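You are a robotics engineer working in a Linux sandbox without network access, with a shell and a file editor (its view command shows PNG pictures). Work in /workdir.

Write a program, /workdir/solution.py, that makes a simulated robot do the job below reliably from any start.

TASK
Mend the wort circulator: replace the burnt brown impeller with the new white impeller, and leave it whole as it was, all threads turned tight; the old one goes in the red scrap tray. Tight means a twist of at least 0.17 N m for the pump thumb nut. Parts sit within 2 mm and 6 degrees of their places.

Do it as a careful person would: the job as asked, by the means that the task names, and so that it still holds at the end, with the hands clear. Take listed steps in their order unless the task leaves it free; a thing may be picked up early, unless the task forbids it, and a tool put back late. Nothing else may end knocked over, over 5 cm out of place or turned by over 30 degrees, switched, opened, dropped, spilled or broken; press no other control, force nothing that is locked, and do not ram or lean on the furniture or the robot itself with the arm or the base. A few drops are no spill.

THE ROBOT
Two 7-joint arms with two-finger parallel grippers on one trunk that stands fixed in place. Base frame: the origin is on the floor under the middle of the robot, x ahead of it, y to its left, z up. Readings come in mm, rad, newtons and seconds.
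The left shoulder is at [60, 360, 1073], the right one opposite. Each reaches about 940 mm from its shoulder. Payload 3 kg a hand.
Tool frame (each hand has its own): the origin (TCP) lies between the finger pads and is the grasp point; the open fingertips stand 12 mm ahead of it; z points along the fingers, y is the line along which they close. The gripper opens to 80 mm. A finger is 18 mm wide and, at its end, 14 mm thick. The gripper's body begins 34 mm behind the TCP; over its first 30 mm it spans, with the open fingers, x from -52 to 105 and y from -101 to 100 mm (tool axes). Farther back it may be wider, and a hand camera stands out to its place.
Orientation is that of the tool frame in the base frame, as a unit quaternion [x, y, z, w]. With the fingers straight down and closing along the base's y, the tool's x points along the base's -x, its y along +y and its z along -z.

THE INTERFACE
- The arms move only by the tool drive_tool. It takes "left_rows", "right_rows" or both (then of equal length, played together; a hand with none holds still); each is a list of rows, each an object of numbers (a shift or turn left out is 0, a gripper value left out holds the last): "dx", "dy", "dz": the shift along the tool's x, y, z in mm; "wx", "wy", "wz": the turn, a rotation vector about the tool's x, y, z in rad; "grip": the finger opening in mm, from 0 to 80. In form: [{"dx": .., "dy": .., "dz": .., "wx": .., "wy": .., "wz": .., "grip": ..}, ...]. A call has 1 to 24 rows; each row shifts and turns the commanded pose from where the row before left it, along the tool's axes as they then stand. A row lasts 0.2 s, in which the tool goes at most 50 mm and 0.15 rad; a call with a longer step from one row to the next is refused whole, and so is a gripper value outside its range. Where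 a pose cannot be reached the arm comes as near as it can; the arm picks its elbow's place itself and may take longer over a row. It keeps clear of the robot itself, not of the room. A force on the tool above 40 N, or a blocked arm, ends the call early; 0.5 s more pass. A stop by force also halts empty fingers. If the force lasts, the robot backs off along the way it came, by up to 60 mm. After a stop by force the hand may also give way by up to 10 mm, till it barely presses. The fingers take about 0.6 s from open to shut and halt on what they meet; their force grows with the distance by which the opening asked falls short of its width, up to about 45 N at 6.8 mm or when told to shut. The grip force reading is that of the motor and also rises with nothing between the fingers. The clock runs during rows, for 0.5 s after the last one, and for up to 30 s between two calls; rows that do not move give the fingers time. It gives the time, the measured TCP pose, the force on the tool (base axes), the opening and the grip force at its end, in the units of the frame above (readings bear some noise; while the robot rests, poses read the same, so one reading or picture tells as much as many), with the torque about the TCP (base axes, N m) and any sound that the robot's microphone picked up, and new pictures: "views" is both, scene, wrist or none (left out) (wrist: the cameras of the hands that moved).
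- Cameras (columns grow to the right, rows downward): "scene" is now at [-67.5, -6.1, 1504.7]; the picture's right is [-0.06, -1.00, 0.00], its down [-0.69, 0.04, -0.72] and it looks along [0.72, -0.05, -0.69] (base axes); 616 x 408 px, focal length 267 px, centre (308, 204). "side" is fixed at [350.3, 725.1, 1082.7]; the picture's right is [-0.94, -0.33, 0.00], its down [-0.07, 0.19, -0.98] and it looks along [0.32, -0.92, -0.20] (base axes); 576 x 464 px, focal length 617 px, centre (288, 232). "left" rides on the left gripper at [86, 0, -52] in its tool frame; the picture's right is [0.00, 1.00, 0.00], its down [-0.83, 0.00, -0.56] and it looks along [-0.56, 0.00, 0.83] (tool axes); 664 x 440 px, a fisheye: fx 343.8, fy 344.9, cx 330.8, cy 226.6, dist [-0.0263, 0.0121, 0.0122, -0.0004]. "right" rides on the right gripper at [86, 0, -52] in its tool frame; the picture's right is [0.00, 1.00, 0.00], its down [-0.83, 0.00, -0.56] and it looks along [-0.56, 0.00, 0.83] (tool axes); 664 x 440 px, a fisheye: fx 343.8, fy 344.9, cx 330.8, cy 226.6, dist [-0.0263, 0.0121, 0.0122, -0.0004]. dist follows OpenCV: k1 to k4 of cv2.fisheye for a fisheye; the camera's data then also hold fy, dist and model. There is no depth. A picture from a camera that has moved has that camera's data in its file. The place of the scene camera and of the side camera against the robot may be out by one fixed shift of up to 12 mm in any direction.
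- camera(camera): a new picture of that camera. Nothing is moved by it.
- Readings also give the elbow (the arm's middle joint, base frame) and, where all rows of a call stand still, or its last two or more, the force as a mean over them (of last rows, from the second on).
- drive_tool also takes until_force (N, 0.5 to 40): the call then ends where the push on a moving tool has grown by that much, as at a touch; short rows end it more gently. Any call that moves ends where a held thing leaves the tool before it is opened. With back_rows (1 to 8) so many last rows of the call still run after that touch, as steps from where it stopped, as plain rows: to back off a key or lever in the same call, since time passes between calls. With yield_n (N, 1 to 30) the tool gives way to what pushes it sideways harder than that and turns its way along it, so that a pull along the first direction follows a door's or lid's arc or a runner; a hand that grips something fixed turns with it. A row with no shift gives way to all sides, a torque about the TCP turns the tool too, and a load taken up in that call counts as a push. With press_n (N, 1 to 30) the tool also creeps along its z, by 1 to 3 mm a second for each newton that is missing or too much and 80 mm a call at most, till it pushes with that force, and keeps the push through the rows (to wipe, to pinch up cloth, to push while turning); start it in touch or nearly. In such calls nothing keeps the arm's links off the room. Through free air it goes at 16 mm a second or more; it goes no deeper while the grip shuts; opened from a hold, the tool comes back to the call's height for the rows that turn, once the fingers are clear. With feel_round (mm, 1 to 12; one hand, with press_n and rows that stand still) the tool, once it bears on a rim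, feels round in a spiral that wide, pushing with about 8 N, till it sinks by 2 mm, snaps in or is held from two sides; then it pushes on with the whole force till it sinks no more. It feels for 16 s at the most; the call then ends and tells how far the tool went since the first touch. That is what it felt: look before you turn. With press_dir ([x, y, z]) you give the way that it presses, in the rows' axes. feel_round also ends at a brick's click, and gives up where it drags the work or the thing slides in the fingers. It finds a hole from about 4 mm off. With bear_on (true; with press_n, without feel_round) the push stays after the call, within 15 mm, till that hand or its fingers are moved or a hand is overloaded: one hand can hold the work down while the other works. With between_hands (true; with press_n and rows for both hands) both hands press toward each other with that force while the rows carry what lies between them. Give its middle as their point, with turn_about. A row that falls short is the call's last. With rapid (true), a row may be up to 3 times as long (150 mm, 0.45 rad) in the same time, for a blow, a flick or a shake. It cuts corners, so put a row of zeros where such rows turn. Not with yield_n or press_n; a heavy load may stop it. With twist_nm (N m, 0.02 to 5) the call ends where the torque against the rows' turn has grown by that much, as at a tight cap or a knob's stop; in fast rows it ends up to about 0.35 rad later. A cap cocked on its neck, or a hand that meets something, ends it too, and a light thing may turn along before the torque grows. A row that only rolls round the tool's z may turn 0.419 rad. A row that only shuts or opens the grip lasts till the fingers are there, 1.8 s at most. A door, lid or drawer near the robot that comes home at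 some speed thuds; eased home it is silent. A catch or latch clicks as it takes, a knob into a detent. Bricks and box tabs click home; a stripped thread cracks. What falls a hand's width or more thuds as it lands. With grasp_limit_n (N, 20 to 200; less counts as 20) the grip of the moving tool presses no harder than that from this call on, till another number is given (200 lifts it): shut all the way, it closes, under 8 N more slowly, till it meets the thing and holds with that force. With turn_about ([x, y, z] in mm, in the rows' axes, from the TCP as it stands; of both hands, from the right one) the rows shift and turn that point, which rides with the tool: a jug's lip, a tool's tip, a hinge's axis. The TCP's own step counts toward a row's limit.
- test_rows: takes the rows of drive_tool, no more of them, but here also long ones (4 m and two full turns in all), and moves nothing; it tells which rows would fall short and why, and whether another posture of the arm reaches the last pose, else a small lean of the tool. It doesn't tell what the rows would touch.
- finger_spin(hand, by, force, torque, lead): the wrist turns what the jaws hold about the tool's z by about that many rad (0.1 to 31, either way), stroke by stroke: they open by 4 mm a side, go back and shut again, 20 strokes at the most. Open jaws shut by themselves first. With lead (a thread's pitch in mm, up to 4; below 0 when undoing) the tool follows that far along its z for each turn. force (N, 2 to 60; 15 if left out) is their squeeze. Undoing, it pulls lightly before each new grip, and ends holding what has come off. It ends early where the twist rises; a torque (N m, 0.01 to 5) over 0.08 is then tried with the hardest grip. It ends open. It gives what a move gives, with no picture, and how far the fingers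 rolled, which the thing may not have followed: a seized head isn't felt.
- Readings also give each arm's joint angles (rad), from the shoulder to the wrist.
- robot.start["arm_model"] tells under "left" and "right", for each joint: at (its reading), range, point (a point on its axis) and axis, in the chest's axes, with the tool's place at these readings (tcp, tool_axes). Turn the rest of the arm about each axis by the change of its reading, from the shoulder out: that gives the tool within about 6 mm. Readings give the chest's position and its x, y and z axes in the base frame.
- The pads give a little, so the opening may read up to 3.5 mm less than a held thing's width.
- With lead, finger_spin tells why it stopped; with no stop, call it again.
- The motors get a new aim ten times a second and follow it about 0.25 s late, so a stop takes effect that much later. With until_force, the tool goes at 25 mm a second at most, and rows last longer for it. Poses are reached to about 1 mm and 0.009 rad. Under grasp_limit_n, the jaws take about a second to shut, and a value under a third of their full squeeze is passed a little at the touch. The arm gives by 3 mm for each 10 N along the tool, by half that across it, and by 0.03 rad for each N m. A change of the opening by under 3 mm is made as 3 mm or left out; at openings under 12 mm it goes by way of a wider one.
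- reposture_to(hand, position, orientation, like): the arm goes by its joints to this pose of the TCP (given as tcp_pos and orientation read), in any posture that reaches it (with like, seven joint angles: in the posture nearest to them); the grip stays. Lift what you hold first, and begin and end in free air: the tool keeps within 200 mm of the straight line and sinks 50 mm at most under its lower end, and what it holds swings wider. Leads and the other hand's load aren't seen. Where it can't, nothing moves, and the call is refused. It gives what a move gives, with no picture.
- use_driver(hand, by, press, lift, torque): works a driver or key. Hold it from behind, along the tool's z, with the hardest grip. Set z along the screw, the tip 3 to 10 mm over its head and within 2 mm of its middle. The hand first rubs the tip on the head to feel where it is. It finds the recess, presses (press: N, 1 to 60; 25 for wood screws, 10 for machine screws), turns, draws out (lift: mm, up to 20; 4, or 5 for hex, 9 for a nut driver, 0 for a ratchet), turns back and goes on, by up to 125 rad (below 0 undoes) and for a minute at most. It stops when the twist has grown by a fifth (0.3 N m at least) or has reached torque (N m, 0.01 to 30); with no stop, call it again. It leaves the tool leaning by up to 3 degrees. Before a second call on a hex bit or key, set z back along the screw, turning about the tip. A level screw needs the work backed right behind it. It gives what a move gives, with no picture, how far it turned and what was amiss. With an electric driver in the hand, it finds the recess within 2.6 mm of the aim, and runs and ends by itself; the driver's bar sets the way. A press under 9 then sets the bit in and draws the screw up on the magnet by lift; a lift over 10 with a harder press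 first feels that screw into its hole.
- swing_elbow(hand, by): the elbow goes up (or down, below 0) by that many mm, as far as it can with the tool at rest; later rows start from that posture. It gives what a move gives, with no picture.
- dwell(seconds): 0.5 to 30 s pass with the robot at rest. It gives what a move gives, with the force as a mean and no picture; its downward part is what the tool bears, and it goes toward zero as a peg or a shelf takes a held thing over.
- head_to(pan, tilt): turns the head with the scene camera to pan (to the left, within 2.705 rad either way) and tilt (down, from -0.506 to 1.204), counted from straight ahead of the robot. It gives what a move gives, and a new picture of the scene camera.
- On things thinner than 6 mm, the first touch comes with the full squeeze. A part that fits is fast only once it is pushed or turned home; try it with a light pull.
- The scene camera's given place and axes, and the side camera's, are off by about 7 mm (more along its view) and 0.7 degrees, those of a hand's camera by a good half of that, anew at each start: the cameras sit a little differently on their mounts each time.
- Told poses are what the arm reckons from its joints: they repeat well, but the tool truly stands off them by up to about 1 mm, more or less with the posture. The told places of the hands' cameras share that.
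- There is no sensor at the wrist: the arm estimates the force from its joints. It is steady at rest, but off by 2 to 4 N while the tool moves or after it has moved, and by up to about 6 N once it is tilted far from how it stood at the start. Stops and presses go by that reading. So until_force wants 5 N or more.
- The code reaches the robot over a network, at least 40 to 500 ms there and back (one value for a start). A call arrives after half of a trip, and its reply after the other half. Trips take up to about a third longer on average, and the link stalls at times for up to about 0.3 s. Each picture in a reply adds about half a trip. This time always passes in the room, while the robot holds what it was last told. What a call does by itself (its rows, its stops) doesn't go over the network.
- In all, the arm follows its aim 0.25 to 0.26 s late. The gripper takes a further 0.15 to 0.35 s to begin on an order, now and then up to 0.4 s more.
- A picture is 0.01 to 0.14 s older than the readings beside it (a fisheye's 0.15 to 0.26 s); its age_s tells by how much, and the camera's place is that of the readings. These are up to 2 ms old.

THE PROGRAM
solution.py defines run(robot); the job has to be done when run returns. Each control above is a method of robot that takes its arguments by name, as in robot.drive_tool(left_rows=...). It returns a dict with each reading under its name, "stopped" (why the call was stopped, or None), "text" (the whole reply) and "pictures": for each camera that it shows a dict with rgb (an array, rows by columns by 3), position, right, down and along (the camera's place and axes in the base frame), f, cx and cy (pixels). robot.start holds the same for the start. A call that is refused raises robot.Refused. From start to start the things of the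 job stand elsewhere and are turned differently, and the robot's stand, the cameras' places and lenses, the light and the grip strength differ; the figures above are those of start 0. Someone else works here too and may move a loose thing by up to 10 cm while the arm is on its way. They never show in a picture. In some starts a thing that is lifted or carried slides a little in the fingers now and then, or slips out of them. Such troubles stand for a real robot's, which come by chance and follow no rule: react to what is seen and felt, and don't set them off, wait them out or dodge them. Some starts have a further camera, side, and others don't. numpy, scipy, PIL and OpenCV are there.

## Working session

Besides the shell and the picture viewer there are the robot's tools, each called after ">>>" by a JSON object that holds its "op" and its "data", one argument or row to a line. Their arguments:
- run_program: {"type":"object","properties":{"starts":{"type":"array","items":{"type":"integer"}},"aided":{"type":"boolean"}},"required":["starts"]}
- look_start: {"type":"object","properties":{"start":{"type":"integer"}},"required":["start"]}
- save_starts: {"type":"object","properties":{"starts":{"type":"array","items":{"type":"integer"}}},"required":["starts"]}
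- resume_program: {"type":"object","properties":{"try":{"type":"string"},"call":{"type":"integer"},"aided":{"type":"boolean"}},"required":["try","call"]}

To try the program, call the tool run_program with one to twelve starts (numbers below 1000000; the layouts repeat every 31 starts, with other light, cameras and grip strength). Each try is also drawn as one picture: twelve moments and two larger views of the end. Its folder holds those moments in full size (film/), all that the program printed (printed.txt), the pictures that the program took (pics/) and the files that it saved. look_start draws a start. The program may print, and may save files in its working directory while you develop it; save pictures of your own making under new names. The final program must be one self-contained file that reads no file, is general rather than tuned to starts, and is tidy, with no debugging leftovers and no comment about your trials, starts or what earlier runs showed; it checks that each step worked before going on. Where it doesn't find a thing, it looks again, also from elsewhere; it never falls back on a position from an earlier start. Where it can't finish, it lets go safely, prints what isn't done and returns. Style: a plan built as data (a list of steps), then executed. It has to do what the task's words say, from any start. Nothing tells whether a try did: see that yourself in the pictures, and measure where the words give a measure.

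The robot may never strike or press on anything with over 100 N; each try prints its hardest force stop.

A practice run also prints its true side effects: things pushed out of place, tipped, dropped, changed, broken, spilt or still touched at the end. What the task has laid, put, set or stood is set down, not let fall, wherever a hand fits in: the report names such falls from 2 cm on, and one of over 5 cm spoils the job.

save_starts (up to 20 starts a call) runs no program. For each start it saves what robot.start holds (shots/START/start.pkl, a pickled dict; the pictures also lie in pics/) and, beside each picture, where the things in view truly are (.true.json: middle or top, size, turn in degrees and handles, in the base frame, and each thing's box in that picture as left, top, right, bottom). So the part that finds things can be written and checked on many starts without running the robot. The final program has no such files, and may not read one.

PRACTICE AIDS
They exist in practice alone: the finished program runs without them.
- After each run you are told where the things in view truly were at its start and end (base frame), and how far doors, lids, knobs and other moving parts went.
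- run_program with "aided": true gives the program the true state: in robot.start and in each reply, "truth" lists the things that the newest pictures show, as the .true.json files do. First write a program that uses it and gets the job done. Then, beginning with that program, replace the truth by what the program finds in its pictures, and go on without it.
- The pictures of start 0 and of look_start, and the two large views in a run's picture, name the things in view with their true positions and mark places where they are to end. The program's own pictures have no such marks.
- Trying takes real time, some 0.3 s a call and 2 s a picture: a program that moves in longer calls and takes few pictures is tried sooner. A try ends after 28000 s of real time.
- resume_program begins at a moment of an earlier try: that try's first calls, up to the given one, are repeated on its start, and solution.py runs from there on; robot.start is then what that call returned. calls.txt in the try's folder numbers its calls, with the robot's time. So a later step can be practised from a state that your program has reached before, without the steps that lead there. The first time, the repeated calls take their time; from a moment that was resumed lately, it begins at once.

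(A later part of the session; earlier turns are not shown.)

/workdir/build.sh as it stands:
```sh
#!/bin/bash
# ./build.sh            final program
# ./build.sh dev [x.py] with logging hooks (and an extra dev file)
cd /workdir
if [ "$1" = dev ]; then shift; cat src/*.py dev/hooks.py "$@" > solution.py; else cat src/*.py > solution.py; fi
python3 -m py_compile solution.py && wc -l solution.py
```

```bash
cd /workdir && cat dev/hooks.py dev/drop.py && cat dev/an.py dev/sv.py dev/dl.py dev/t16.py && ls dev runs | head -150
```

```text
# ======== DEV HOOKS ========
import pickle, time, traceback, builtins
np.set_printoptions(precision=1, suppress=True, linewidth=200)
_log = open('log.txt', 'w')
_G = types.SimpleNamespace(job=None, n=0, truth=[], clock=0)
def log(*a):
    builtins.print('%6.1f' % _G.clock, *a, file=_log); _log.flush()
def print(*a):
    builtins.print('%.0f' % _G.clock, *[str(x)[:160] for x in a]); log('PRINT', *a)
def rel(T):
    P = _G.job.scene.pump if _G.job and _G.job.scene.pump is not None else np.eye(4)
    return inverse(P) @ T
def ftool(T):
    T = rel(T); y = math.atan2(-T[0, 1], T[1, 1]); r = np.degrees(rotation_between(pointing_down(y), T))
    return '%s y%.0f l%.0f r%.1f' % (T[:3, 3], math.degrees(y), r[1], r[0])
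def fthing(T):
    if T is None: return 'None'
    T = rel(T)
    return '%s yaw%.1f tilt%.1f' % (T[:3, 3], math.degrees(yaw_of(T)), math.degrees(tilt_of(T)))
_KEY = {'right nut': ('nut', 8, 0), 'left nut': ('nut', 8, 0), 'head': ('steel pump head', 26, -14), 'old impeller': ('burnt', 28, 0), 'new impeller': ('white', 28, 0), 'tray': ('tray', 15, 0)}
def versus(thing):
    key, z, x = _KEY[thing.name]
    ts = [t for t in _G.truth if key in t['name'] and 'centre' in t and 'goal' not in t['name']]
    if not ts or thing.pose is None: return ''
    c = moved(thing.pose, (x, 0, z))
    t = min(ts, key=lambda t: np.linalg.norm(c - t['centre']))
    return '| err %s true yaw %s tilt %s' % (c - t['centre'], t['yaw'], t['tilt'])
class Proxy:
    def __init__(s, r): s._r = r; s.start = r.start; s.Refused = r.Refused; s.calls = 0
    def __getattr__(s, name):
        def call(**k):
            r = getattr(s._r, name)(**k); s.calls += 1
            _G.clock = r.get('clock', _G.clock)
            if name == 'camera': _G.truth = r.get('truth') or []
            if name == 'drive_tool':
                h = 'left' if 'left_rows' in k else 'right'; rows = k[h + '_rows']
                if rows == [{}]: return r
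                T = shift(*r[h + '_tcp_pos']); T[:3, :3] = Rotation.from_quat(r[h + '_orientation']).as_matrix()
                heard = [l[:110] for l in r['text'].split('\n') if 'heard' in l or 'out of reach' in l]
                if any('crack' in l for l in heard): print('CRACK')
                log('   #%d' % s.calls, h[0], len(rows), {a: b for a, b in k.items() if 'rows' not in a and a != 'press_dir'} or '', ftool(T), 'F', np.array(r[h + '_contact_force']), 'Tz', r[h + '_ft_torque'][2], 'o', r[h + '_opening'], r[h + '_finger_force'], 'STOP ' + r['stopped'][:200 if 'limit' in r['stopped'] else 90] if r['stopped'] else '', *heard)
            elif name == 'reposture_to': log('   REPOSTURE heard', r['stopped'], r[k['hand'] + '_joint angles'])
            elif name == 'test_rows' and 'every row is in reach' not in r['text']: log('   test_rows', r['text'][:150].replace('\n', ' '))
            return r
        return call
def wrap(owner, name, before=None, after=None):
    old = getattr(owner, name) if owner else globals()[name]
    def new(*a, **k):
        if before: before(*a, **k)
        t0 = time.process_time(); r = old(*a, **k); _G.dt = time.process_time() - t0
        if after: after(r, *a, **k)
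        return r
    if owner: setattr(owner, name, new)
    else: globals()[name] = new
def _save(view, arm, picture):
    sc = _G.job.scene if _G.job else None
    pic = {k: v for k, v in picture.items() if k != 'rgb'}
    pic['png'] = cv2.imencode('.png', np.asarray(picture['rgb'], np.uint8))[1]
    pickle.dump(dict(pic=pic, tool=view.tool, opening=arm.reading('opening'), mount=arm.mount, side=arm.side, truth=_G.truth, clock=_G.clock,
                     pump=sc and sc.pump, poses=sc and {n: t.pose for n, t in sc.things.items()}, load=arm.load and arm.load.name, hold=arm.hold), open('v%03d.pkl' % _G.n, 'wb'))
    log(' view v%03d' % _G.n, arm.side, ftool(view.tool)); _G.n += 1
wrap(Arm, 'view', after=_save)
wrap(Job, '__init__', after=lambda r, job, robot: setattr(_G, 'job', job))
wrap(Job, 'do', before=lambda job, st: log('=== ', st.title))
def _cal(r, job, *a, **k):
    log('calibrated', job.arm.side, job.scene.pump[:3, 3], '%.2f' % math.degrees(yaw_of(job.scene.pump)), job.arm.mount[:3, 3])
wrap(Job, 'calibrate', after=_cal)
wrap(Job, 'do', after=lambda r, job, st: 'look over' in st.title and pickle.dump(job.scene.table.__dict__, open('table.pkl', 'wb')))
_best = []
wrap(None, 'settle_on', after=lambda r, *a, **k: _best.append(r[0]))
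def _found(tag):
    def f(r, scene, thing, *a, **k):
        log(' ', tag, thing.name, r, np.round(100 * np.array(sorted(_best)[::-1][:4] if tag == 'seek' else _best[:2] + sorted(_best[2:])[::-1][:2])).astype(int), fthing(thing.pose), versus(thing), '%.1fs' % _G.dt)
    return f
wrap(Scene, 'confirm', before=lambda *a, **k: _best.clear(), after=_found('confirm'))
wrap(Scene, 'seek', before=lambda *a, **k: _best.clear(), after=_found('seek'))
wrap(Scene, 'height_on_seat', after=lambda r, sc, thing, v: log('  height', thing.name, '%.2f' % r, versus(thing)))
wrap(Scene, 'pump_as_seen', after=lambda r, sc, v: log('  pump as seen', fthing(r)))
wrap(Scene, 'fit_load', before=lambda sc, arm, v: setattr(_G, 'hold', arm.hold),
     after=lambda r, sc, arm, v: log('  load', arm.load.name, 'moved', (arm.hold - _G.hold)[:3, 3], np.degrees(rotation_between(_G.hold, arm.hold)), 'agree %.2f' % v.agreement(arm.load.shape, arm.load.pose, sc.solids(arm.load))[0], versus(arm.load)))
wrap(None, 'plan_pick', after=lambda r, sc, arms, thing, goal: log(' plan', thing.name, type(goal).__name__, getattr(goal, 'lie', ''), r and (r[0].side, ftool(r[1] @ r[2]), 'grip', r[2][:3, 3]), '%.1fs' % _G.dt))
wrap(Job, 'carry', after=lambda r, job, thing, st: log(' carry', thing.name, type(r[0]).__name__, fthing(r[1])))
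_run = run
def run(robot):
    try: _run(Proxy(robot))
    except Exception:
        log(traceback.format_exc()); builtins.print(traceback.format_exc()[-900:])

# ======== DEV: induced drops ========
_rng = None
_drops = {}
_drive = Arm.drive
DROP_P, DROP_MAX, SEED = 0.6, 1, 0
wrap(Job, 'do', before=lambda job, st: _drops.clear())
def _dropping(arm, rows, **options):
    global _rng
    if _rng is None: _rng = np.random.default_rng(int(abs(arm.readings['left_tcp_pos'][0]) * 10) + SEED)
    thing = arm.load
    if thing and not options and len(rows) >= 10 and _drops.get(thing.name, 0) < DROP_MAX:
        _drops[thing.name] = _drops.get(thing.name, 0) + 1
        if _rng.random() < (0.8 if thing.shape is HEAD else DROP_P):
            k = int(_rng.integers(2, len(rows) - 2))
            if thing.shape is HEAD:
                at, ks = arm.aim, []
                for i, row in enumerate(rows):
                    at = at @ nudge([row.get(key, 0.0) for key in ROW_KEYS])
                    if 8 < flat_gap(at, _G.job.scene.pump) < 100: ks.append(i + 1)
                k = int(_rng.choice(ks)) if ks else k
            _drive(arm, rows[:k])
            if thing.shape is not HEAD and _rng.random() < 0.7:
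                _drive(arm, [{'wy': float(_rng.choice([-1, 1]) * _rng.uniform(0.02, 0.1))}] * 4)
            arm.load = None
            _drive(arm, [{'grip': arm.width + float(_rng.choice([4, 12]))}])
            thing.pose = arm.pose() @ arm.hold; thing.dropped = True
            raise Mishap(f'INDUCED drop of the {thing.name} {fthing(thing.pose)}')
    return _drive(arm, rows, **options)
Arm.drive = _dropping
print = lambda *a: (builtins.print('%.0f' % _G.clock, *[str(x)[:90] for x in a]) if 'INDUCED' not in str(a) else 0, log('PRINT', *a))
import sys,glob,re
for d in sorted(glob.glob('/workdir/runs/'+sys.argv[1]+'*'),key=lambda d:(d.split('/')[-1][:3],int(d.split('start')[-1]))):
    print('##',d.split('/')[-1]); step=''; shown=''
    for l in open(d+'/log.txt'):
        l=l.rstrip()
        if '===' in l: step=l.split('===')[1].strip(); continue
        odd=any(k in l for k in ('PRINT','False','passed its limit','feel_round','heard','Trace','Error','test_rows','blocked','out of reach')) or (' seek' in l and 'look over' not in step) or 'calibrated left' in l
        m=re.search(r'err \[([^\]]*)\]',l)
        if m and 'tray' not in l and max(abs(float(x)) for x in m.group(1).split())>2.2: odd=True
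        m=re.search(r'load .* moved \[([^\]]*)\] \[([^\]]*)\] agree (\S+)',l)
        if m and (max(abs(float(x)) for x in (m.group(1)+' '+m.group(2)).split())>2.2 or float(m.group(3))<0.5): odd=True
        m=re.search(r'confirm .* True \[ *(\d+) +(\d+)',l)
        if m and max(map(int,m.groups()))<56: odd=True
        if odd and 'Done:' not in l:
            if step!=shown: print('  -',step); shown=step
            l=re.sub(r'STOP stopped in row (\d+) \(\w+ hand\): ',r'STOP\1 ',l); l=re.sub(r' +',' ',l)
            print('   ',l[:int(sys.argv[2]) if len(sys.argv)>2 else 170])
# python3 dev/sv.py RUNDIR n n n ... : montage of saved views with believed outlines (-n: plain)
exec(open('/workdir/dev/dl.py').read())
d=glob.glob('/workdir/runs/'+sys.argv[1])[0]; ims=[]; plain='-n' in sys.argv
for n in [a for a in sys.argv[2:] if a!='-n']:
    v=rv('%s/v%03d.pkl'%(d,int(n)))
    ims.append(draw(v,[] if plain or v.scene.pump is None else v.scene.solids(),None,1)); cv2.putText(ims[-1],n,(5,25),0,.8,(0,255,255),2)
mont(ims,2 if len(ims)>1 else 1)
# dev loader on the real sources
import sys, pickle, glob, re, json, time
for _f in sorted(glob.glob('/workdir/src/*.py')): exec(compile(open(_f).read(),_f,'exec'))
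np.set_printoptions(precision=2, suppress=True, linewidth=170)
def load(f): return pickle.load(open(f,'rb'))
def tcp(s,h):
    T=np.eye(4); T[:3,:3]=Rotation.from_quat(s[h+'_orientation']).as_matrix(); T[:3,3]=s[h+'_tcp_pos']; return T
def campose(p):
    T=np.eye(4); T[:3,:3]=np.array([p['right'],p['down'],p['along']]).T; T[:3,3]=p['position']; return T
def view(f):
    s=load(f); h=s['cam']; v=View(s['pic'],tcp(s,h),s[h+'_opening'],inverse(tcp(s,h))@campose(s['pic'])); v.rgb=np.asarray(s['pic']['rgb'],np.float32); v.snap=s; v.name=f; return v
MT=load('/workdir/dev/mounts.pkl')
def cview(f):
    v=view(f); v.start=int(re.search(r'start(\d+)',f).group(1)); v.pump=MT[v.start][1]
    if v.snap['cam']=='right': v.camera=v.tool@MT[v.start][0]
    return v
def tr(v,name): return [t for t in v.snap['truth'] if name in t['name'] and 'centre' in t]
_s=open('/workdir/dev/dims.py').read(); exec(_s[_s.index('def draw('):_s.index('D=dict(')])
def rv(f):
    """a view saved by the hooks, with its scene"""
    s=load(f); pic=dict(s['pic']); pic['rgb']=cv2.imdecode(pic['png'],1)
    v=View(pic,s['tool'],s['opening'],s['mount']); v.rgb=np.asarray(pic['rgb'],np.float32); v.snap=s
    sc=Scene(); sc.pump=s['pump']
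    for n,p in (s['poses'] or {}).items(): sc.things[n].pose=p
    import os
    tf=os.path.dirname(f)+'/table.pkl'
    if os.path.exists(tf): sc.table=Table.__new__(Table); sc.table.__dict__=load(tf)
    elif sc.pump is not None:
        t=sc.table=Table.__new__(Table); t.pump=sc.pump; t.back=inverse(sc.pump); t.z=sc.pump[2,3]
        t.to_edge=t.to_clutter=np.full((len(Table.XS),len(Table.YS)),100.); t.spots=np.zeros((0,3))
    if sc.table is not None and not hasattr(sc.table,'cells'):
        xs,ys=np.meshgrid(Table.XS,Table.YS,indexing='ij'); t=sc.table; t.cells=moved(t.pump,np.dstack([xs,ys,0*xs]))
        t.spots=t.cells[::4,::4][((t.to_edge>35)&(t.to_clutter>25)&(xs<40))[::4,::4]]
    v.scene=sc
    return v
# offline recovery planner: t16.py RUNGLOB thing lie N
exec(open('/workdir/dev/dl.py').read())
cv2.setNumThreads(1)
class R:
    n=0
    def test_rows(s,**k): R.n+=1; return {'text':'every row is in reach'}
def ft(P,T):
    T=inverse(P)@T; y = math.atan2(-T[0, 1], T[1, 1]); r = np.degrees(rotation_between(pointing_down(y), T))
    return '%s y%.0f l%.0f r%.0f' % (T[:3, 3].round().astype(int), math.degrees(y), r[1], r[0])
rng=np.random.default_rng(1)
name,lie,N=sys.argv[2],eval(sys.argv[3]),int(sys.argv[4])
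ds=sorted(glob.glob('/workdir/runs/'+sys.argv[1]))
key={'left nut':'put the left nut on','right nut':'put the right nut on','head':'put the head back','new impeller':'fit the new','old impeller':'put the old'}[name]
ds=[d for d in ds if re.search('===  '+key+'(.|\n)*view v',open(d+'/log.txt').read())]
for it in range(N):
    d=ds[it%len(ds)]; st=int(d.split('start')[-1])
    L=open(d+'/log.txt').read(); n=int(re.search(r'view v(\d+)',L[L.index('===  '+key):]).group(1))
    sc=rv(d+'/v%03d.pkl'%n).scene; P=sc.pump
    s=load('shots/%d/start.pkl'%(st if st<40 else st%31)); arms=[Arm(R(),s,h) for h in ('right','left')]
    T=sc.things[name]; a,b=T.place(),P[:3,3] if 'old' not in name else sc.things['tray'].place()
    while True:
        u=rng.random(); xy=(a*u+b*(1-u))[:2]+rng.normal(0,35,2)
        T.pose=shift(*xy,P[2,3])@turn(z=rng.random()*6.3)@T.resting(lying(*lie))
        pts=moved(T.pose,T.shape.points)
        if sc.room(T.shape,T.pose,sc.solids(T))>0 and sc.table.look_up(sc.table.to_edge,pts).min()>0 and sc.table.look_up(sc.table.to_clutter,pts).min()>0: break
    print('--',st,moved(inverse(P),T.place()).round(),'room %.0f'%sc.room(T.shape,T.pose,sc.solids(T)),'clutter %.0f'%sc.table.look_up(sc.table.to_clutter,pts).min(),'yaw %.0f'%math.degrees(math.atan2(*(inverse(P)@T.pose)[1::-1,2])))
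    goal=(InTray if 'old' in name else OnPump)(sc,T,arms); job=types.SimpleNamespace(scene=sc,arms=arms)
    for k in range(6):
        t0=time.time(); R.n=0
        for g in Job.stages(job,T,goal):
            p=plan_pick(sc,[(arms[0],0),(arms[1],90)],T,g)
            if p: break
        if not p: print('   NO PLAN %.0fs'%(time.time()-t0)); break
        arm,stance,grip,w=p
        c,pose=best_pose(sc,arm,T,grip,w,*g.offers()); T.pose=pose; lie2=getattr(g,'lie',T.nearest_lie())
        if g is not goal or arm.side=='left' or '-v' in sys.argv: print('  ',type(g).__name__,lie2,'sway %.0f'%T.off_balance(lie2),arm.side[0],'w',w,ft(P,stance@grip),'->',ft(P,pose@grip),'cost %.0f'%c,'%.0fs'%(time.time()-t0),R.n,flush=True)
        if g is goal: break
        ax=np.cross(T.pose[:3,:3]@lying(lie2[0],lie2[1] if T.period else math.degrees(math.atan2(-T.pose[2,1],-T.pose[2,0])))[2,:3],(0,0,1)); n_=np.linalg.norm(ax)
        Rm=turn(*(ax/max(n_,1e-9)*math.asin(min(n_,1))))@T.pose; Rm[:3,3]=0
        T.pose=shift(*T.place()[:2],P[2,3])@T.resting(Rm)
dev:
a.png
an.py
b.png
c.png
cam.py
dims.py
dl.py
drop.py
e1.py
e10.py
e11.py
e12.py
e13.py
e14.py
e2.py
e3.py
e4.py
e5.py
e6.py
e7.py
e8.py
e9.py
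ed.py
eng0.py
fit1.py
fit2.py
fit3.py
fit4.py
hooks.py
m_right.png
m_scene.png
mont.py
mounts.pkl
p.py
pnp.pkl
slips.py
sol_018.py
sol_023.py
sol_026.py
summ.py
sv.py
t.py
t1.py
t10.py
t11.py
t12.py
t13.py
t14.py
t15.py
t16.py
t2.py
t3.py
t4.py
t5.py
t6.py
t7.py
t8.py
t9.py
tm.py
v.py
xlib.py

runs:
003_start0
004_start0
005_start0
006_start0
007_start0
008_start0
009_start0
010_start0
011_start0
012_start0
013_start1
013_start13
013_start15
013_start19
013_start26
013_start27
013_start29
013_start3
013_start5
013_start7
013_start8
013_start9
014_start0
015_start0
016_start0
017_start0
018_start0
019_start1
019_start10
019_start11
019_start12
019_start2
019_start3
019_start4
019_start5
019_start6
019_start7
019_start8
019_start9
020_start3
020_start5
021_start5
022_start15
022_start3
023_start1
023_start10
023_start11
023_start12
023_start13
023_start15
023_start2
023_start4
023_start6
023_start7
023_start8
023_start9
024_start6
025_start6
026_start10
026_start12
026_start14
026_start16
026_start17
026_start18
026_start19
026_start20
026_start21
026_start22
026_start23
026_start6
027_start0
027_start16
027_start20
027_start24
027_start25
027_start26
027_start27
027_start28
027_start29
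027_start3
027_start30
027_start5
```

```bash
cd /workdir && ./build.sh dev && cp solution.py dev/sol_028.py
```

```text
1727 solution.py
```

>>> {"op": "run_program", "data": {
  "starts": [40,41,42,43,44,45,46,47,48,49,50,51],
  "aided": true
}}

```text
start 40: the program ran to its end; ended at 1049 s after 356 calls; force stops 0; side effects: none; picture: runs/028_start40/film.png
truly, at the start (base frame, mm): white impeller middle [579.0, -50.0, 773.0], turned -157.0 degrees; steel pump head middle [681.0, 0.0, 837.0], turned -90.0 degrees; pump thumb nut middle [695.0, 52.0, 825.0], turned -90.0 degrees; pump thumb nut middle [695.0, -52.0, 825.0], turned -90.0 degrees; red scrap tray top [726.0, 163.0, 749.0], turned 168.0 degrees; leaflet middle [862.0, -242.0, 878.0], turned -91.0 degrees; red scrap tray middle [726.0, 163.0, 760.0], turned 168.0 degrees
truly, at the end (base frame, mm): white impeller middle [695.0, -1.0, 809.0], turned -158.0 degrees; steel pump head middle [681.0, 0.0, 837.0], turned -90.0 degrees; pump thumb nut middle [695.0, 52.0, 825.0], turned 13.0 degrees; pump thumb nut middle [695.0, -52.0, 825.0], turned 51.0 degrees; burnt brown impeller middle [706.0, 154.0, 777.0], turned -84.0 degrees; red scrap tray top [726.0, 163.0, 749.0], turned 168.0 degrees
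454 put the old impeller in the tray: the old impeller slipped out of the fingers
1049 Done: the new impeller is in, the pump is whole and tight, and the old impeller is in the tray.

start 41: the program ran to its end; ended at 1067 s after 348 calls; force stops 0; side effects: none; picture: runs/028_start41/film.png
truly, at the start (base frame, mm): white impeller middle [656.0, -315.0, 773.0], turned 62.0 degrees; steel pump head middle [731.0, -100.0, 837.0], turned -90.0 degrees; pump thumb nut middle [745.0, -48.0, 825.0], turned -90.0 degrees; pump thumb nut middle [745.0, -152.0, 825.0], turned -90.0 degrees; red scrap tray top [814.0, 107.0, 749.0], turned -82.0 degrees
truly, at the end (base frame, mm): white impeller middle [745.0, -100.0, 809.0], turned 81.0 degrees; steel pump head middle [731.0, -100.0, 837.0], turned -91.0 degrees; pump thumb nut middle [745.0, -48.0, 825.0], turned -6.0 degrees; pump thumb nut middle [745.0, -152.0, 825.0], turned 58.0 degrees; burnt brown impeller middle [786.0, 104.0, 777.0], turned -77.0 degrees; red scrap tray top [815.0, 107.0, 749.0], turned -82.0 degrees
1066 Done: the new impeller is in, the pump is whole and tight, and the old impeller is in the tray.

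start 42: the program ran to its end; ended at 1016 s after 327 calls; force stops 0; side effects: none; picture: runs/028_start42/film.png
truly, at the start (base frame, mm): white impeller middle [622.0, -232.0, 773.0], turned -154.0 degrees; steel pump head middle [681.0, -100.0, 837.0], turned -90.0 degrees; pump thumb nut middle [695.0, -48.0, 825.0], turned -90.0 degrees; pump thumb nut middle [695.0, -152.0, 825.0], turned -90.0 degrees; red scrap tray top [627.0, 91.0, 749.0], turned -65.0 degrees; red scrap tray middle [627.0, 91.0, 760.0], turned -65.0 degrees
truly, at the end (base frame, mm): white impeller middle [695.0, -100.0, 809.0], turned -154.0 degrees; steel pump head middle [682.0, -100.0, 837.0], turned -90.0 degrees; pump thumb nut middle [695.0, -48.0, 825.0], turned -1.0 degrees; pump thumb nut middle [695.0, -152.0, 825.0], turned 38.0 degrees; burnt brown impeller middle [626.0, 92.0, 777.0], turned -82.0 degrees; red scrap tray top [627.0, 91.0, 749.0], turned -65.0 degrees
1016 Done: the new impeller is in, the pump is whole and tight, and the old impeller is in the tray.

start 43: the program ran to its end; ended at 1039 s after 339 calls; force stops 0; side effects: none; picture: runs/028_start43/film.png
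truly, at the start (base frame, mm): white impeller middle [704.0, -321.0, 773.0], turned -152.0 degrees; steel pump head middle [731.0, 0.0, 837.0], turned -90.0 degrees; pump thumb nut middle [745.0, 52.0, 825.0], turned -90.0 degrees; pump thumb nut middle [745.0, -52.0, 825.0], turned -90.0 degrees; red scrap tray top [657.0, 260.0, 749.0], turned -96.0 degrees; red scrap tray middle [657.0, 260.0, 760.0], turned -96.0 degrees
truly, at the end (base frame, mm): white impeller middle [745.0, 0.0, 809.0], turned -124.0 degrees; steel pump head middle [731.0, -1.0, 837.0], turned -90.0 degrees; pump thumb nut middle [745.0, 52.0, 825.0], turned 57.0 degrees; pump thumb nut middle [745.0, -52.0, 825.0], turned 58.0 degrees; burnt brown impeller middle [626.0, 245.0, 777.0], turned -75.0 degrees; red scrap tray top [657.0, 260.0, 749.0], turned -96.0 degrees
1039 Done: the new impeller is in, the pump is whole and tight, and the old impeller is in the tray.

start 44: the program ran to its end; ended at 1163 s after 394 calls; force stops 0; side effects: none; picture: runs/028_start44/film.png
truly, at the start (base frame, mm): white impeller middle [768.0, -247.0, 773.0], turned 116.0 degrees; steel pump head middle [731.0, 0.0, 837.0], turned -90.0 degrees; pump thumb nut middle [745.0, 52.0, 825.0], turned -90.0 degrees; pump thumb nut middle [745.0, -52.0, 825.0], turned -90.0 degrees; red scrap tray top [827.0, 157.0, 749.0], turned -87.0 degrees
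truly, at the end (base frame, mm): white impeller middle [745.0, 0.0, 809.0], turned 161.0 degrees; steel pump head middle [731.0, 0.0, 837.0], turned -90.0 degrees; pump thumb nut middle [745.0, 52.0, 825.0], turned 24.0 degrees; pump thumb nut middle [745.0, -52.0, 825.0], turned 24.0 degrees; burnt brown impeller middle [826.0, 159.0, 777.0], turned -75.0 degrees; red scrap tray top [827.0, 157.0, 749.0], turned -87.0 degrees
1163 Done: the new impeller is in, the pump is whole and tight, and the old impeller is in the tray.

start 45: the program ran to its end; ended at 1158 s after 394 calls; force stops 0; side effects: none; picture: runs/028_start45/film.png
truly, at the start (base frame, mm): white impeller middle [719.0, -413.0, 773.0], turned 19.0 degrees; steel pump head middle [681.0, -100.0, 837.0], turned -90.0 degrees; pump thumb nut middle [695.0, -48.0, 825.0], turned -90.0 degrees; pump thumb nut middle [695.0, -152.0, 825.0], turned -90.0 degrees; red scrap tray top [632.0, 68.0, 749.0], turned -63.0 degrees; red scrap tray middle [632.0, 68.0, 760.0], turned -63.0 degrees
truly, at the end (base frame, mm): white impeller middle [695.0, -101.0, 809.0], turned 49.0 degrees; steel pump head middle [681.0, -100.0, 837.0], turned -90.0 degrees; pump thumb nut middle [695.0, -48.0, 825.0], turned 30.0 degrees; pump thumb nut middle [695.0, -152.0, 825.0], turned -151.0 degrees; burnt brown impeller middle [630.0, 68.0, 777.0], turned -76.0 degrees; red scrap tray top [632.0, 68.0, 749.0], turned -63.0 degrees
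544 put the head back: the head slipped out of the fingers
605 put the right nut on its stud: the right nut slipped out of the fingers
659 put the right nut on its stud: the right nut does not go down into its place
672 put the right nut on its stud: the right nut does not go down into its place
1158 Done: the new impeller is in, the pump is whole and tight, and the old impeller is in the tray.

start 46: the program ran to its end; ended at 1170 s after 357 calls; force stops 0; side effects: none; picture: runs/028_start46/film.png
truly, at the start (base frame, mm): white impeller middle [352.0, -530.0, 773.0], turned 13.0 degrees; steel pump head middle [517.0, -446.0, 837.0], turned -135.0 degrees; pump thumb nut middle [564.0, -419.0, 825.0], turned -135.0 degrees; pump thumb nut middle [490.0, -493.0, 825.0], turned -135.0 degrees; red scrap tray top [699.0, -355.0, 749.0], turned -148.0 degrees
truly, at the end (base frame, mm): white impeller middle [526.0, -456.0, 809.0], turned 28.0 degrees; steel pump head middle [517.0, -447.0, 837.0], turned -135.0 degrees; pump thumb nut middle [564.0, -419.0, 825.0], turned 11.0 degrees; pump thumb nut middle [490.0, -493.0, 825.0], turned 11.0 degrees; burnt brown impeller middle [700.0, -354.0, 777.0], turned -119.0 degrees; red scrap tray top [699.0, -355.0, 749.0], turned -148.0 degrees
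1170 Done: the new impeller is in, the pump is whole and tight, and the old impeller is in the tray.

start 47: the program ran to its end; ended at 1081 s after 315 calls; force stops 0; side effects: none; picture: runs/028_start47/film.png
truly, at the start (base frame, mm): white impeller middle [344.0, -514.0, 773.0], turned -102.0 degrees; steel pump head middle [552.0, -411.0, 837.0], turned -135.0 degrees; pump thumb nut middle [599.0, -384.0, 825.0], turned -135.0 degrees; pump thumb nut middle [525.0, -457.0, 825.0], turned -135.0 degrees; red scrap tray top [761.0, -257.0, 749.0], turned -153.0 degrees; leaflet middle [557.0, -709.0, 878.0], turned -130.0 degrees
truly, at the end (base frame, mm): white impeller middle [562.0, -421.0, 809.0], turned -84.0 degrees; steel pump head middle [552.0, -411.0, 837.0], turned -135.0 degrees; pump thumb nut middle [599.0, -384.0, 825.0], turned 9.0 degrees; pump thumb nut middle [525.0, -457.0, 825.0], turned 8.0 degrees; burnt brown impeller middle [761.0, -254.0, 777.0], turned -119.0 degrees; red scrap tray top [761.0, -257.0, 749.0], turned -153.0 degrees
1081 Done: the new impeller is in, the pump is whole and tight, and the old impeller is in the tray.

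start 48: the program ran to its end; ended at 1059 s after 346 calls; force stops 0; side effects: none; picture: runs/028_start48/film.png
truly, at the start (base frame, mm): white impeller middle [689.0, -185.0, 773.0], turned 12.0 degrees; steel pump head middle [731.0, 0.0, 837.0], turned -90.0 degrees; pump thumb nut middle [745.0, 52.0, 825.0], turned -90.0 degrees; pump thumb nut middle [745.0, -52.0, 825.0], turned -90.0 degrees; red scrap tray top [702.0, 191.0, 749.0], turned -94.0 degrees; red scrap tray middle [702.0, 191.0, 760.0], turned -94.0 degrees
truly, at the end (base frame, mm): white impeller middle [745.0, 0.0, 809.0], turned 27.0 degrees; steel pump head middle [732.0, 0.0, 837.0], turned -90.0 degrees; pump thumb nut middle [745.0, 52.0, 825.0], turned 44.0 degrees; pump thumb nut middle [745.0, -52.0, 825.0], turned -2.0 degrees; burnt brown impeller middle [702.0, 192.0, 777.0], turned -74.0 degrees; red scrap tray top [702.0, 191.0, 749.0], turned -94.0 degrees
1059 Done: the new impeller is in, the pump is whole and tight, and the old impeller is in the tray.

start 49: the program ran to its end; ended at 509 s after 167 calls; force stops 0; side effects: none; picture: runs/028_start49/film.png
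truly, at the start (base frame, mm): white impeller middle [771.0, -153.0, 773.0], turned -59.0 degrees; steel pump head middle [731.0, 0.0, 837.0], turned -90.0 degrees; pump thumb nut middle [745.0, 52.0, 825.0], turned -90.0 degrees; pump thumb nut middle [745.0, -52.0, 825.0], turned -90.0 degrees; red scrap tray top [722.0, 221.0, 749.0], turned -84.0 degrees; red scrap tray middle [722.0, 221.0, 760.0], turned -84.0 degrees
truly, at the end (base frame, mm): white impeller middle [771.0, -153.0, 773.0], turned -59.0 degrees; steel pump head middle [727.0, -301.0, 771.0], turned -120.0 degrees; pump thumb nut middle [672.0, 92.0, 753.0], turned -61.0 degrees; pump thumb nut middle [690.0, -133.0, 753.0], turned -6.0 degrees; burnt brown impeller middle [745.0, 0.0, 809.0], turned -90.0 degrees; red scrap tray top [722.0, 221.0, 749.0], turned -84.0 degrees
509 Stopped: the old impeller is nowhere to be seen. Not done: put the old impeller in the tray; fit the new impeller; put the head back; put the right nut on its stud; put the left nut on its stud; tighten the right nut; t

start 50: the program ran to its end; ended at 1098 s after 408 calls; force stops 0; side effects: none; picture: runs/028_start50/film.png
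truly, at the start (base frame, mm): white impeller middle [694.0, 140.0, 773.0], turned 2.0 degrees; steel pump head middle [681.0, 0.0, 837.0], turned -90.0 degrees; pump thumb nut middle [695.0, 52.0, 825.0], turned -90.0 degrees; pump thumb nut middle [695.0, -52.0, 825.0], turned -90.0 degrees; red scrap tray top [717.0, 271.0, 749.0], turned -94.0 degrees; red scrap tray middle [717.0, 271.0, 760.0], turned -94.0 degrees; leaflet middle [912.0, -220.0, 878.0], turned -91.0 degrees; clamp carton middle [890.0, 300.0, 760.0], turned -96.0 degrees
truly, at the end (base frame, mm): white impeller middle [695.0, 0.0, 809.0], turned 17.0 degrees; steel pump head middle [681.0, 0.0, 837.0], turned -90.0 degrees; pump thumb nut middle [695.0, 52.0, 825.0], turned 52.0 degrees; pump thumb nut middle [695.0, -52.0, 825.0], turned 54.0 degrees; burnt brown impeller middle [715.0, 273.0, 777.0], turned -17.0 degrees; red scrap tray top [717.0, 271.0, 749.0], turned -94.0 degrees
1098 Done: the new impeller is in, the pump is whole and tight, and the old impeller is in the tray.

start 51: the program ran to its end; ended at 1072 s after 333 calls; force stops 0; side effects: none; picture: runs/028_start51/film.png
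truly, at the start (base frame, mm): white impeller middle [713.0, -295.0, 773.0], turned -141.0 degrees; steel pump head middle [681.0, -100.0, 837.0], turned -90.0 degrees; pump thumb nut middle [695.0, -48.0, 825.0], turned -90.0 degrees; pump thumb nut middle [695.0, -152.0, 825.0], turned -90.0 degrees; red scrap tray top [633.0, 163.0, 749.0], turned -103.0 degrees; red scrap tray middle [633.0, 163.0, 760.0], turned -103.0 degrees
truly, at the end (base frame, mm): white impeller middle [695.0, -100.0, 809.0], turned -126.0 degrees; steel pump head middle [681.0, -101.0, 837.0], turned -90.0 degrees; pump thumb nut middle [695.0, -48.0, 825.0], turned 28.0 degrees; pump thumb nut middle [695.0, -152.0, 825.0], turned 35.0 degrees; burnt brown impeller middle [632.0, 164.0, 777.0], turned -68.0 degrees; red scrap tray top [633.0, 163.0, 749.0], turned -103.0 degrees
392 set the left nut aside: the left nut slipped out of the fingers
410 set the head aside: the head slipped out of the fingers
1072 Done: the new impeller is in, the pump is whole and tight, and the old impeller is in the tray.
```

```bash
cd /workdir && python3 dev/an.py 028 200 | grep -v test_rows; grep -n "put the old" -A40 runs/028_start49/log.txt | cut -c1-200
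```

```text
## 028_start40
  - put the old impeller in the tray
     447.0 confirm old impeller True [53 55] [ 0.2 0.1 35.8] yaw30.0 tilt0.0 | err [ 0. -0.3 -0. ] true yaw -90.0 tilt 0 0.1s
     453.8 PRINT put the old impeller in the tray: the old impeller slipped out of the fingers
     456.0 confirm old impeller True [ 0 0 53 36] [ 1. 1.2 35.6] yaw0.0 tilt1.1 | err [ 0.4 0.5 -0.3] true yaw -84.0 tilt 0 1.6s
     461.0 confirm old impeller True [50 51 51 43] [ 1. 1.2 35.4] yaw30.8 tilt1.1 | err [ 0.4 0.4 -0.5] true yaw -84.0 tilt 0 1.5s
## 028_start41
## 028_start42
  - put the old impeller in the tray
     456.2 confirm tray False [45] [-68.6 192.1 0.2] yaw114.8 tilt0.2 | err [-0.3 1.1 -0.1] true yaw -65.0 tilt 0 0.0s
  - see that the old impeller is in the tray
    1012.0 confirm old impeller True [53 54 53 42] [-70.2 193.7 3.9] yaw30.1 tilt0.1 | err [-0.9 1.6 -0.3] true yaw -82.0 tilt 0 1.0s
## 028_start43
  - put the old impeller in the tray
     446.2 confirm old impeller True [50 50] [ 0.4 0.1 35.9] yaw30.0 tilt0.0 | err [ 0.3 -0.1 -1. ] true yaw -90.0 tilt 0 0.1s
  - see that the old impeller is in the tray
    1034.2 confirm old impeller True [49 53 58 56] [-118.5 261.8 56. ] yaw179.8 tilt180.0 | err [-0.6 16.2 -4.9] true yaw -75.0 tilt 0 0.8s
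## 028_start44
  - put the old impeller in the tray
     514.7 calibrated left [745.2 0.9 746.2] 0.11 [ 87.3 0.3 -54.9]
## 028_start45
  - put the head back
     543.5 PRINT put the head back: the head slipped out of the fingers
     545.7 confirm head True [ 9 12 67 67] [ 28.8 -179. -0. ] yaw16.3 tilt0.1 | err [-0.2 -0. -0.4] true yaw -74.0 tilt 0 6.3s
  - put the right nut on its stud
     604.6 PRINT put the right nut on its stud: the right nut slipped out of the fingers
     606.8 confirm right nut False [ 0 0 27 26] [ -29.2 -123.5 94.1] yaw34.4 tilt0.4 | err [12.1 26.3 89.7] true yaw -23.0 tilt 90 0.7s
     610.7 confirm right nut False [ 0 0 34 30] [ -29.2 -123.5 94.1] yaw34.4 tilt0.4 | err [12.1 26.3 89.7] true yaw -23.0 tilt 90 0.6s
     613.6 seek right nut True [49 39 35 34] [ -38.2 -142.3 11.8] yaw68.5 tilt92.1 | err [ 0.3 -0.1 -0.8] true yaw -23.0 tilt 90 3.6s
     649.3 load right nut moved [0.9 0.1 4.7] [ 0.1 12. -0.1] agree 0.86 | err [-0.1 0.5 -1.6] true yaw -135.0 tilt 5
     658.8 #245 r 2 {'press_n': 10, 'feel_round': 4} [ -0.7 -61.4 96. ] y-90 l61 r0.0 F [ 1.3 -1.5 1.1] Tz -0.01 o 22.2 39.1 STOP2 it sank and bears again, or is held from two sides; the com
     658.8 PRINT put the right nut on its stud: the right nut does not go down into its place
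     662.9 load right nut moved [-1.1 -0. 1.3] [ 0. 0.8 -0. ] agree 0.75 | err [ 0.1 0.7 -2.8] true yaw -135.0 tilt 9
     672.2 #255 r 2 {'press_n': 10, 'feel_round': 4} [ -0.5 -61. 97.5] y-90 l60 r-0.2 F [ 1.3 -1.4 2. ] Tz -0.03 o 22.2 39.1 STOP2 it sank and bears again, or is held from two sides; the com
     672.2 PRINT put the right nut on its stud: the right nut does not go down into its place
     676.2 load right nut moved [-0. 0. -0.] [-0. -0.1 -0. ] agree 0.74 | err [-0.3 0.4 -2.4] true yaw -135.0 tilt 10
     682.4 #265 r 2 {'press_n': 10, 'feel_round': 4} [ -0.4 -61.3 96.8] y-90 l60 r0.4 F [ 0.7 -1.4 2.7] Tz 0.09 o 22.2 39.1 STOP2 it sank and bears again, or is held from two sides; the com
  - put the left nut on its stud
     717.2 #283 r 2 {'press_n': 10, 'feel_round': 4} [-0. 52.2 94.5] y90 l-0 r0.5 F [1. 0.8 3.7] Tz 0.17 o 22.6 39.2 STOP2 it sank and bears again, or is held from two sides; the com
## 028_start46
  - fit the new impeller
     526.9 confirm new impeller True [53 54 54 25] [ -70.8 -175.4 0.2] yaw15.1 tilt0.0 | err [ 0.8 0.2 -0.2] true yaw 13.0 tilt 0 1.0s
## 028_start47
  - put the left nut on its stud
     624.2 #207 r 2 {'press_n': 10, 'feel_round': 4} [ 0.2 52.2 93.3] y90 l-0 r0.7 F [-0.8 -1.1 -0.2] Tz -0.01 o 22.8 41.3 STOP2 it sank and bears again, or is held from two sides; the com
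  - see that the old impeller is in the tray
    1077.4 confirm old impeller True [52 52 45 43] [ 23.4 261.2 3.8] yaw45.1 tilt0.1 | err [ 1.6 2.8 -0.1] true yaw -119.0 tilt 0 1.0s
## 028_start48
  - put the left nut on its stud
     612.4 #233 r 2 {'press_n': 10, 'feel_round': 4} [-0.1 53.1 97.4] y90 l-1 r-0.1 F [0.5 1.8 1. ] Tz 0.09 o 22.8 38.3 STOP2 it sank and bears again, or is held from two sides; the com
## 028_start49
  - put the old impeller in the tray
     442.8 confirm old impeller False [43 45] [ 0. 0. 36.] yaw30.0 tilt0.0 | err [0.2 0.6 0.2] true yaw -90.0 tilt 0 0.1s
     445.8 confirm old impeller False [43 44] [ 0. 0. 36.] yaw30.0 tilt0.0 | err [0.2 0.6 0.2] true yaw -90.0 tilt 0 0.1s
     447.9 seek old impeller False [0 0 0 0] [ 0. 0. 36.] yaw30.0 tilt0.0 | err [0.2 0.6 0.2] true yaw -90.0 tilt 0 6.2s
     461.7 seek old impeller False [0 0 0 0] [ 0. 0. 36.] yaw30.0 tilt0.0 | err [0.2 0.6 0.2] true yaw -90.0 tilt 0 13.3s
     483.1 seek old impeller False [0 0 0 0] [ 0. 0. 36.] yaw30.0 tilt0.0 | err [0.2 0.6 0.2] true yaw -90.0 tilt 0 21.5s
     509.3 PRINT Stopped: the old impeller is nowhere to be seen. Not done: put the old impeller in the tray; fit the new impeller; put the head back; put the right nut on its stud; put the left nut on it
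## 028_start50
  - put the old impeller in the tray
     481.0 calibrated left [695.5 0.1 746.2] 0.20 [ 84.2 0.6 -55.6]
  - put the left nut on its stud
     641.0 load left nut moved [ 0.1 -0.2 -0.3] [-0.1 0.3 -0. ] agree 0.69 | err [0. 0.7 2.3] true yaw 68.0 tilt 0
  - see that the old impeller is in the tray
    1093.2 confirm old impeller True [54 53 50 41] [ 20.7 275.6 4. ] yaw45.0 tilt0.1 | err [0.2 2.7 1.2] true yaw -17.0 tilt 0 1.0s
## 028_start51
  - set the left nut aside
     391.7 PRINT set the left nut aside: the left nut slipped out of the fingers
     393.8 confirm left nut True [ 0 0 70 39] [ 25. 140.2 0.1] yaw-0.0 tilt0.0 | err [ 0.2 0. -1.2] true yaw -11.0 tilt 0 0.6s
  - set the head aside
     409.5 PRINT set the head aside: the head slipped out of the fingers
     411.5 confirm head True [11 14 68 67] [ 0. 0.6 66.5] yaw-0.8 tilt0.1 | err [-0.6 -0.5 -0.8] true yaw -91.0 tilt 0 9.3s
  - put the right nut on its stud
     610.1 #208 r 2 {'press_n': 10, 'feel_round': 4} [ -0. -51. 93.2] y90 l-1 r-0.1 F [ 1.1 -0.5 1.6] Tz 0.13 o 22.7 38.9 STOP2 it sank and bears again, or is held from two sides; the com
  - put the left nut on its stud
     614.3 confirm left nut False [0 0 0 0] [ 25. 140.2 0.1] yaw-0.0 tilt0.0 | err [ 0.2 0. -1.2] true yaw -11.0 tilt 0 0.2s
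  - see that the old impeller is in the tray
    1067.6 confirm old impeller True [51 55 47 39] [-63.3 265.6 3.8] yaw45.0 tilt0.0 | err [-1.3 1.3 -1.4] true yaw -68.0 tilt 0 1.0s
132: 431.7 ===  put the old impeller in the tray
133- 431.7  plan old impeller InTray  ('right', '[-1.2 -0.7 92.3] y30 l-18 r0.0', 'grip', array([-1.4,  0. , 56.3])) 0.7s
134- 439.8    #141 r 1  [  -8.8 -307.7   91.9] y-0 l-0 r-0.5 F [-0.5 -0.3  0.1] Tz -0.03 o 31.9 0.1 
135- 442.1    #142 r 8  [-15.4  -8.4 139.8] y30 l-18 r0.2 F [-1.2  1.2  0.2] Tz 0.07 o 31.9 0.2 
136- 442.8  view v019 right [-15.6  -8.3 139.6] y30 l-18 r0.2
137- 442.8   confirm old impeller False [43 45] [ 0.  0. 36.] yaw30.0 tilt0.0 | err [0.2 0.6 0.2] true yaw -90.0 tilt 0 0.1s
138- 445.1    #145 r 7  [-51.5  -0.3 184.7] y-0 l-0 r-0.2 F [-0.2  0.2  0.5] Tz 0.0 o 31.9 0.0 
139- 445.8  view v020 right [-51.3  -0.4 184.9] y-0 l-0 r-0.2
140- 445.8   confirm old impeller False [43 44] [ 0.  0. 36.] yaw30.0 tilt0.0 | err [0.2 0.6 0.2] true yaw -90.0 tilt 0 0.1s
141- 447.1    #148 r 2  [-91.3  49.8 220. ] y-0 l-0 r-0.1 F [-0.7  1.8  0.5] Tz 0.05 o 31.9 0.0 
142- 447.9  view v021 right [-91.4  49.6 219.9] y0 l-0 r-0.1
143- 447.9   seek old impeller False [0 0 0 0] [ 0.  0. 36.] yaw30.0 tilt0.0 | err [0.2 0.6 0.2] true yaw -90.0 tilt 0 6.2s
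144- 457.2    #151 r 8  [-130.7 -219.2  298.3] y-0 l-0 r-0.1 F [0.7 0.3 0. ] Tz 0.08 o 31.9 0.0 
145- 458.8  view v022 right [-131.3 -220.6  298.4] y-0 l-0 r-0.1
146- 460.9    #154 r 7  [-130.5   39.9  300.4] y-0 l-0 r0.1 F [-0.2  0.   1.2] Tz 0.11 o 31.9 0.1 
147- 461.7  view v023 right [-130.6   39.7  300.3] y-0 l-0 r-0.1
148- 461.7   seek old impeller False [0 0 0 0] [ 0.  0. 36.] yaw30.0 tilt0.0 | err [0.2 0.6 0.2] true yaw -90.0 tilt 0 13.3s
149- 476.7    #157 r 4  [-134.   187.7  250.4] y-0 l-0 r0.0 F [-1.5  0.9  0.1] Tz 0.02 o 31.9 0.1 
150- 477.5  view v024 right [-134.   187.6  250.4] y-0 l-0 r-0.1
151- 479.2    #160 r 5  [-90.5  -0.6 230.9] y0 l-0 r-0.2 F [-1.5 -0.1  0.7] Tz 0.23 o 31.9 0.0 
152- 480.0  view v025 right [-90.3  -0.2 230.9] y-0 l-0 r-0.1
153- 482.4    #163 r 8  [ -89.6 -300.4  231.3] y-0 l-0 r-0.2 F [-0.2  0.6  0.6] Tz 0.05 o 31.9 0.1 
154- 483.1  view v026 right [ -89.6 -300.1  231.1] y-0 l-0 r-0.1
155- 483.1   seek old impeller False [0 0 0 0] [ 0.  0. 36.] yaw30.0 tilt0.0 | err [0.2 0.6 0.2] true yaw -90.0 tilt 0 21.5s
156- 506.1    #166 r 1  [ -89.6 -300.1  231.1] y-0 l-0 r-0.1 F [-0.3 -0.4  0.6] Tz 0.1 o 47.9 0.0 
157- 509.3    #167 r 9  [-366.6 -398.7  385.4] y-0 l-0 r0.0 F [-0.8  0.6 -0.1] Tz 0.14 o 47.9 0.1 
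158: 509.3 PRINT Stopped: the old impeller is nowhere to be seen. Not done: put the old impeller in the tray; fit the new impeller; put the head back; put the right nut on its stud; put the left nut o
```

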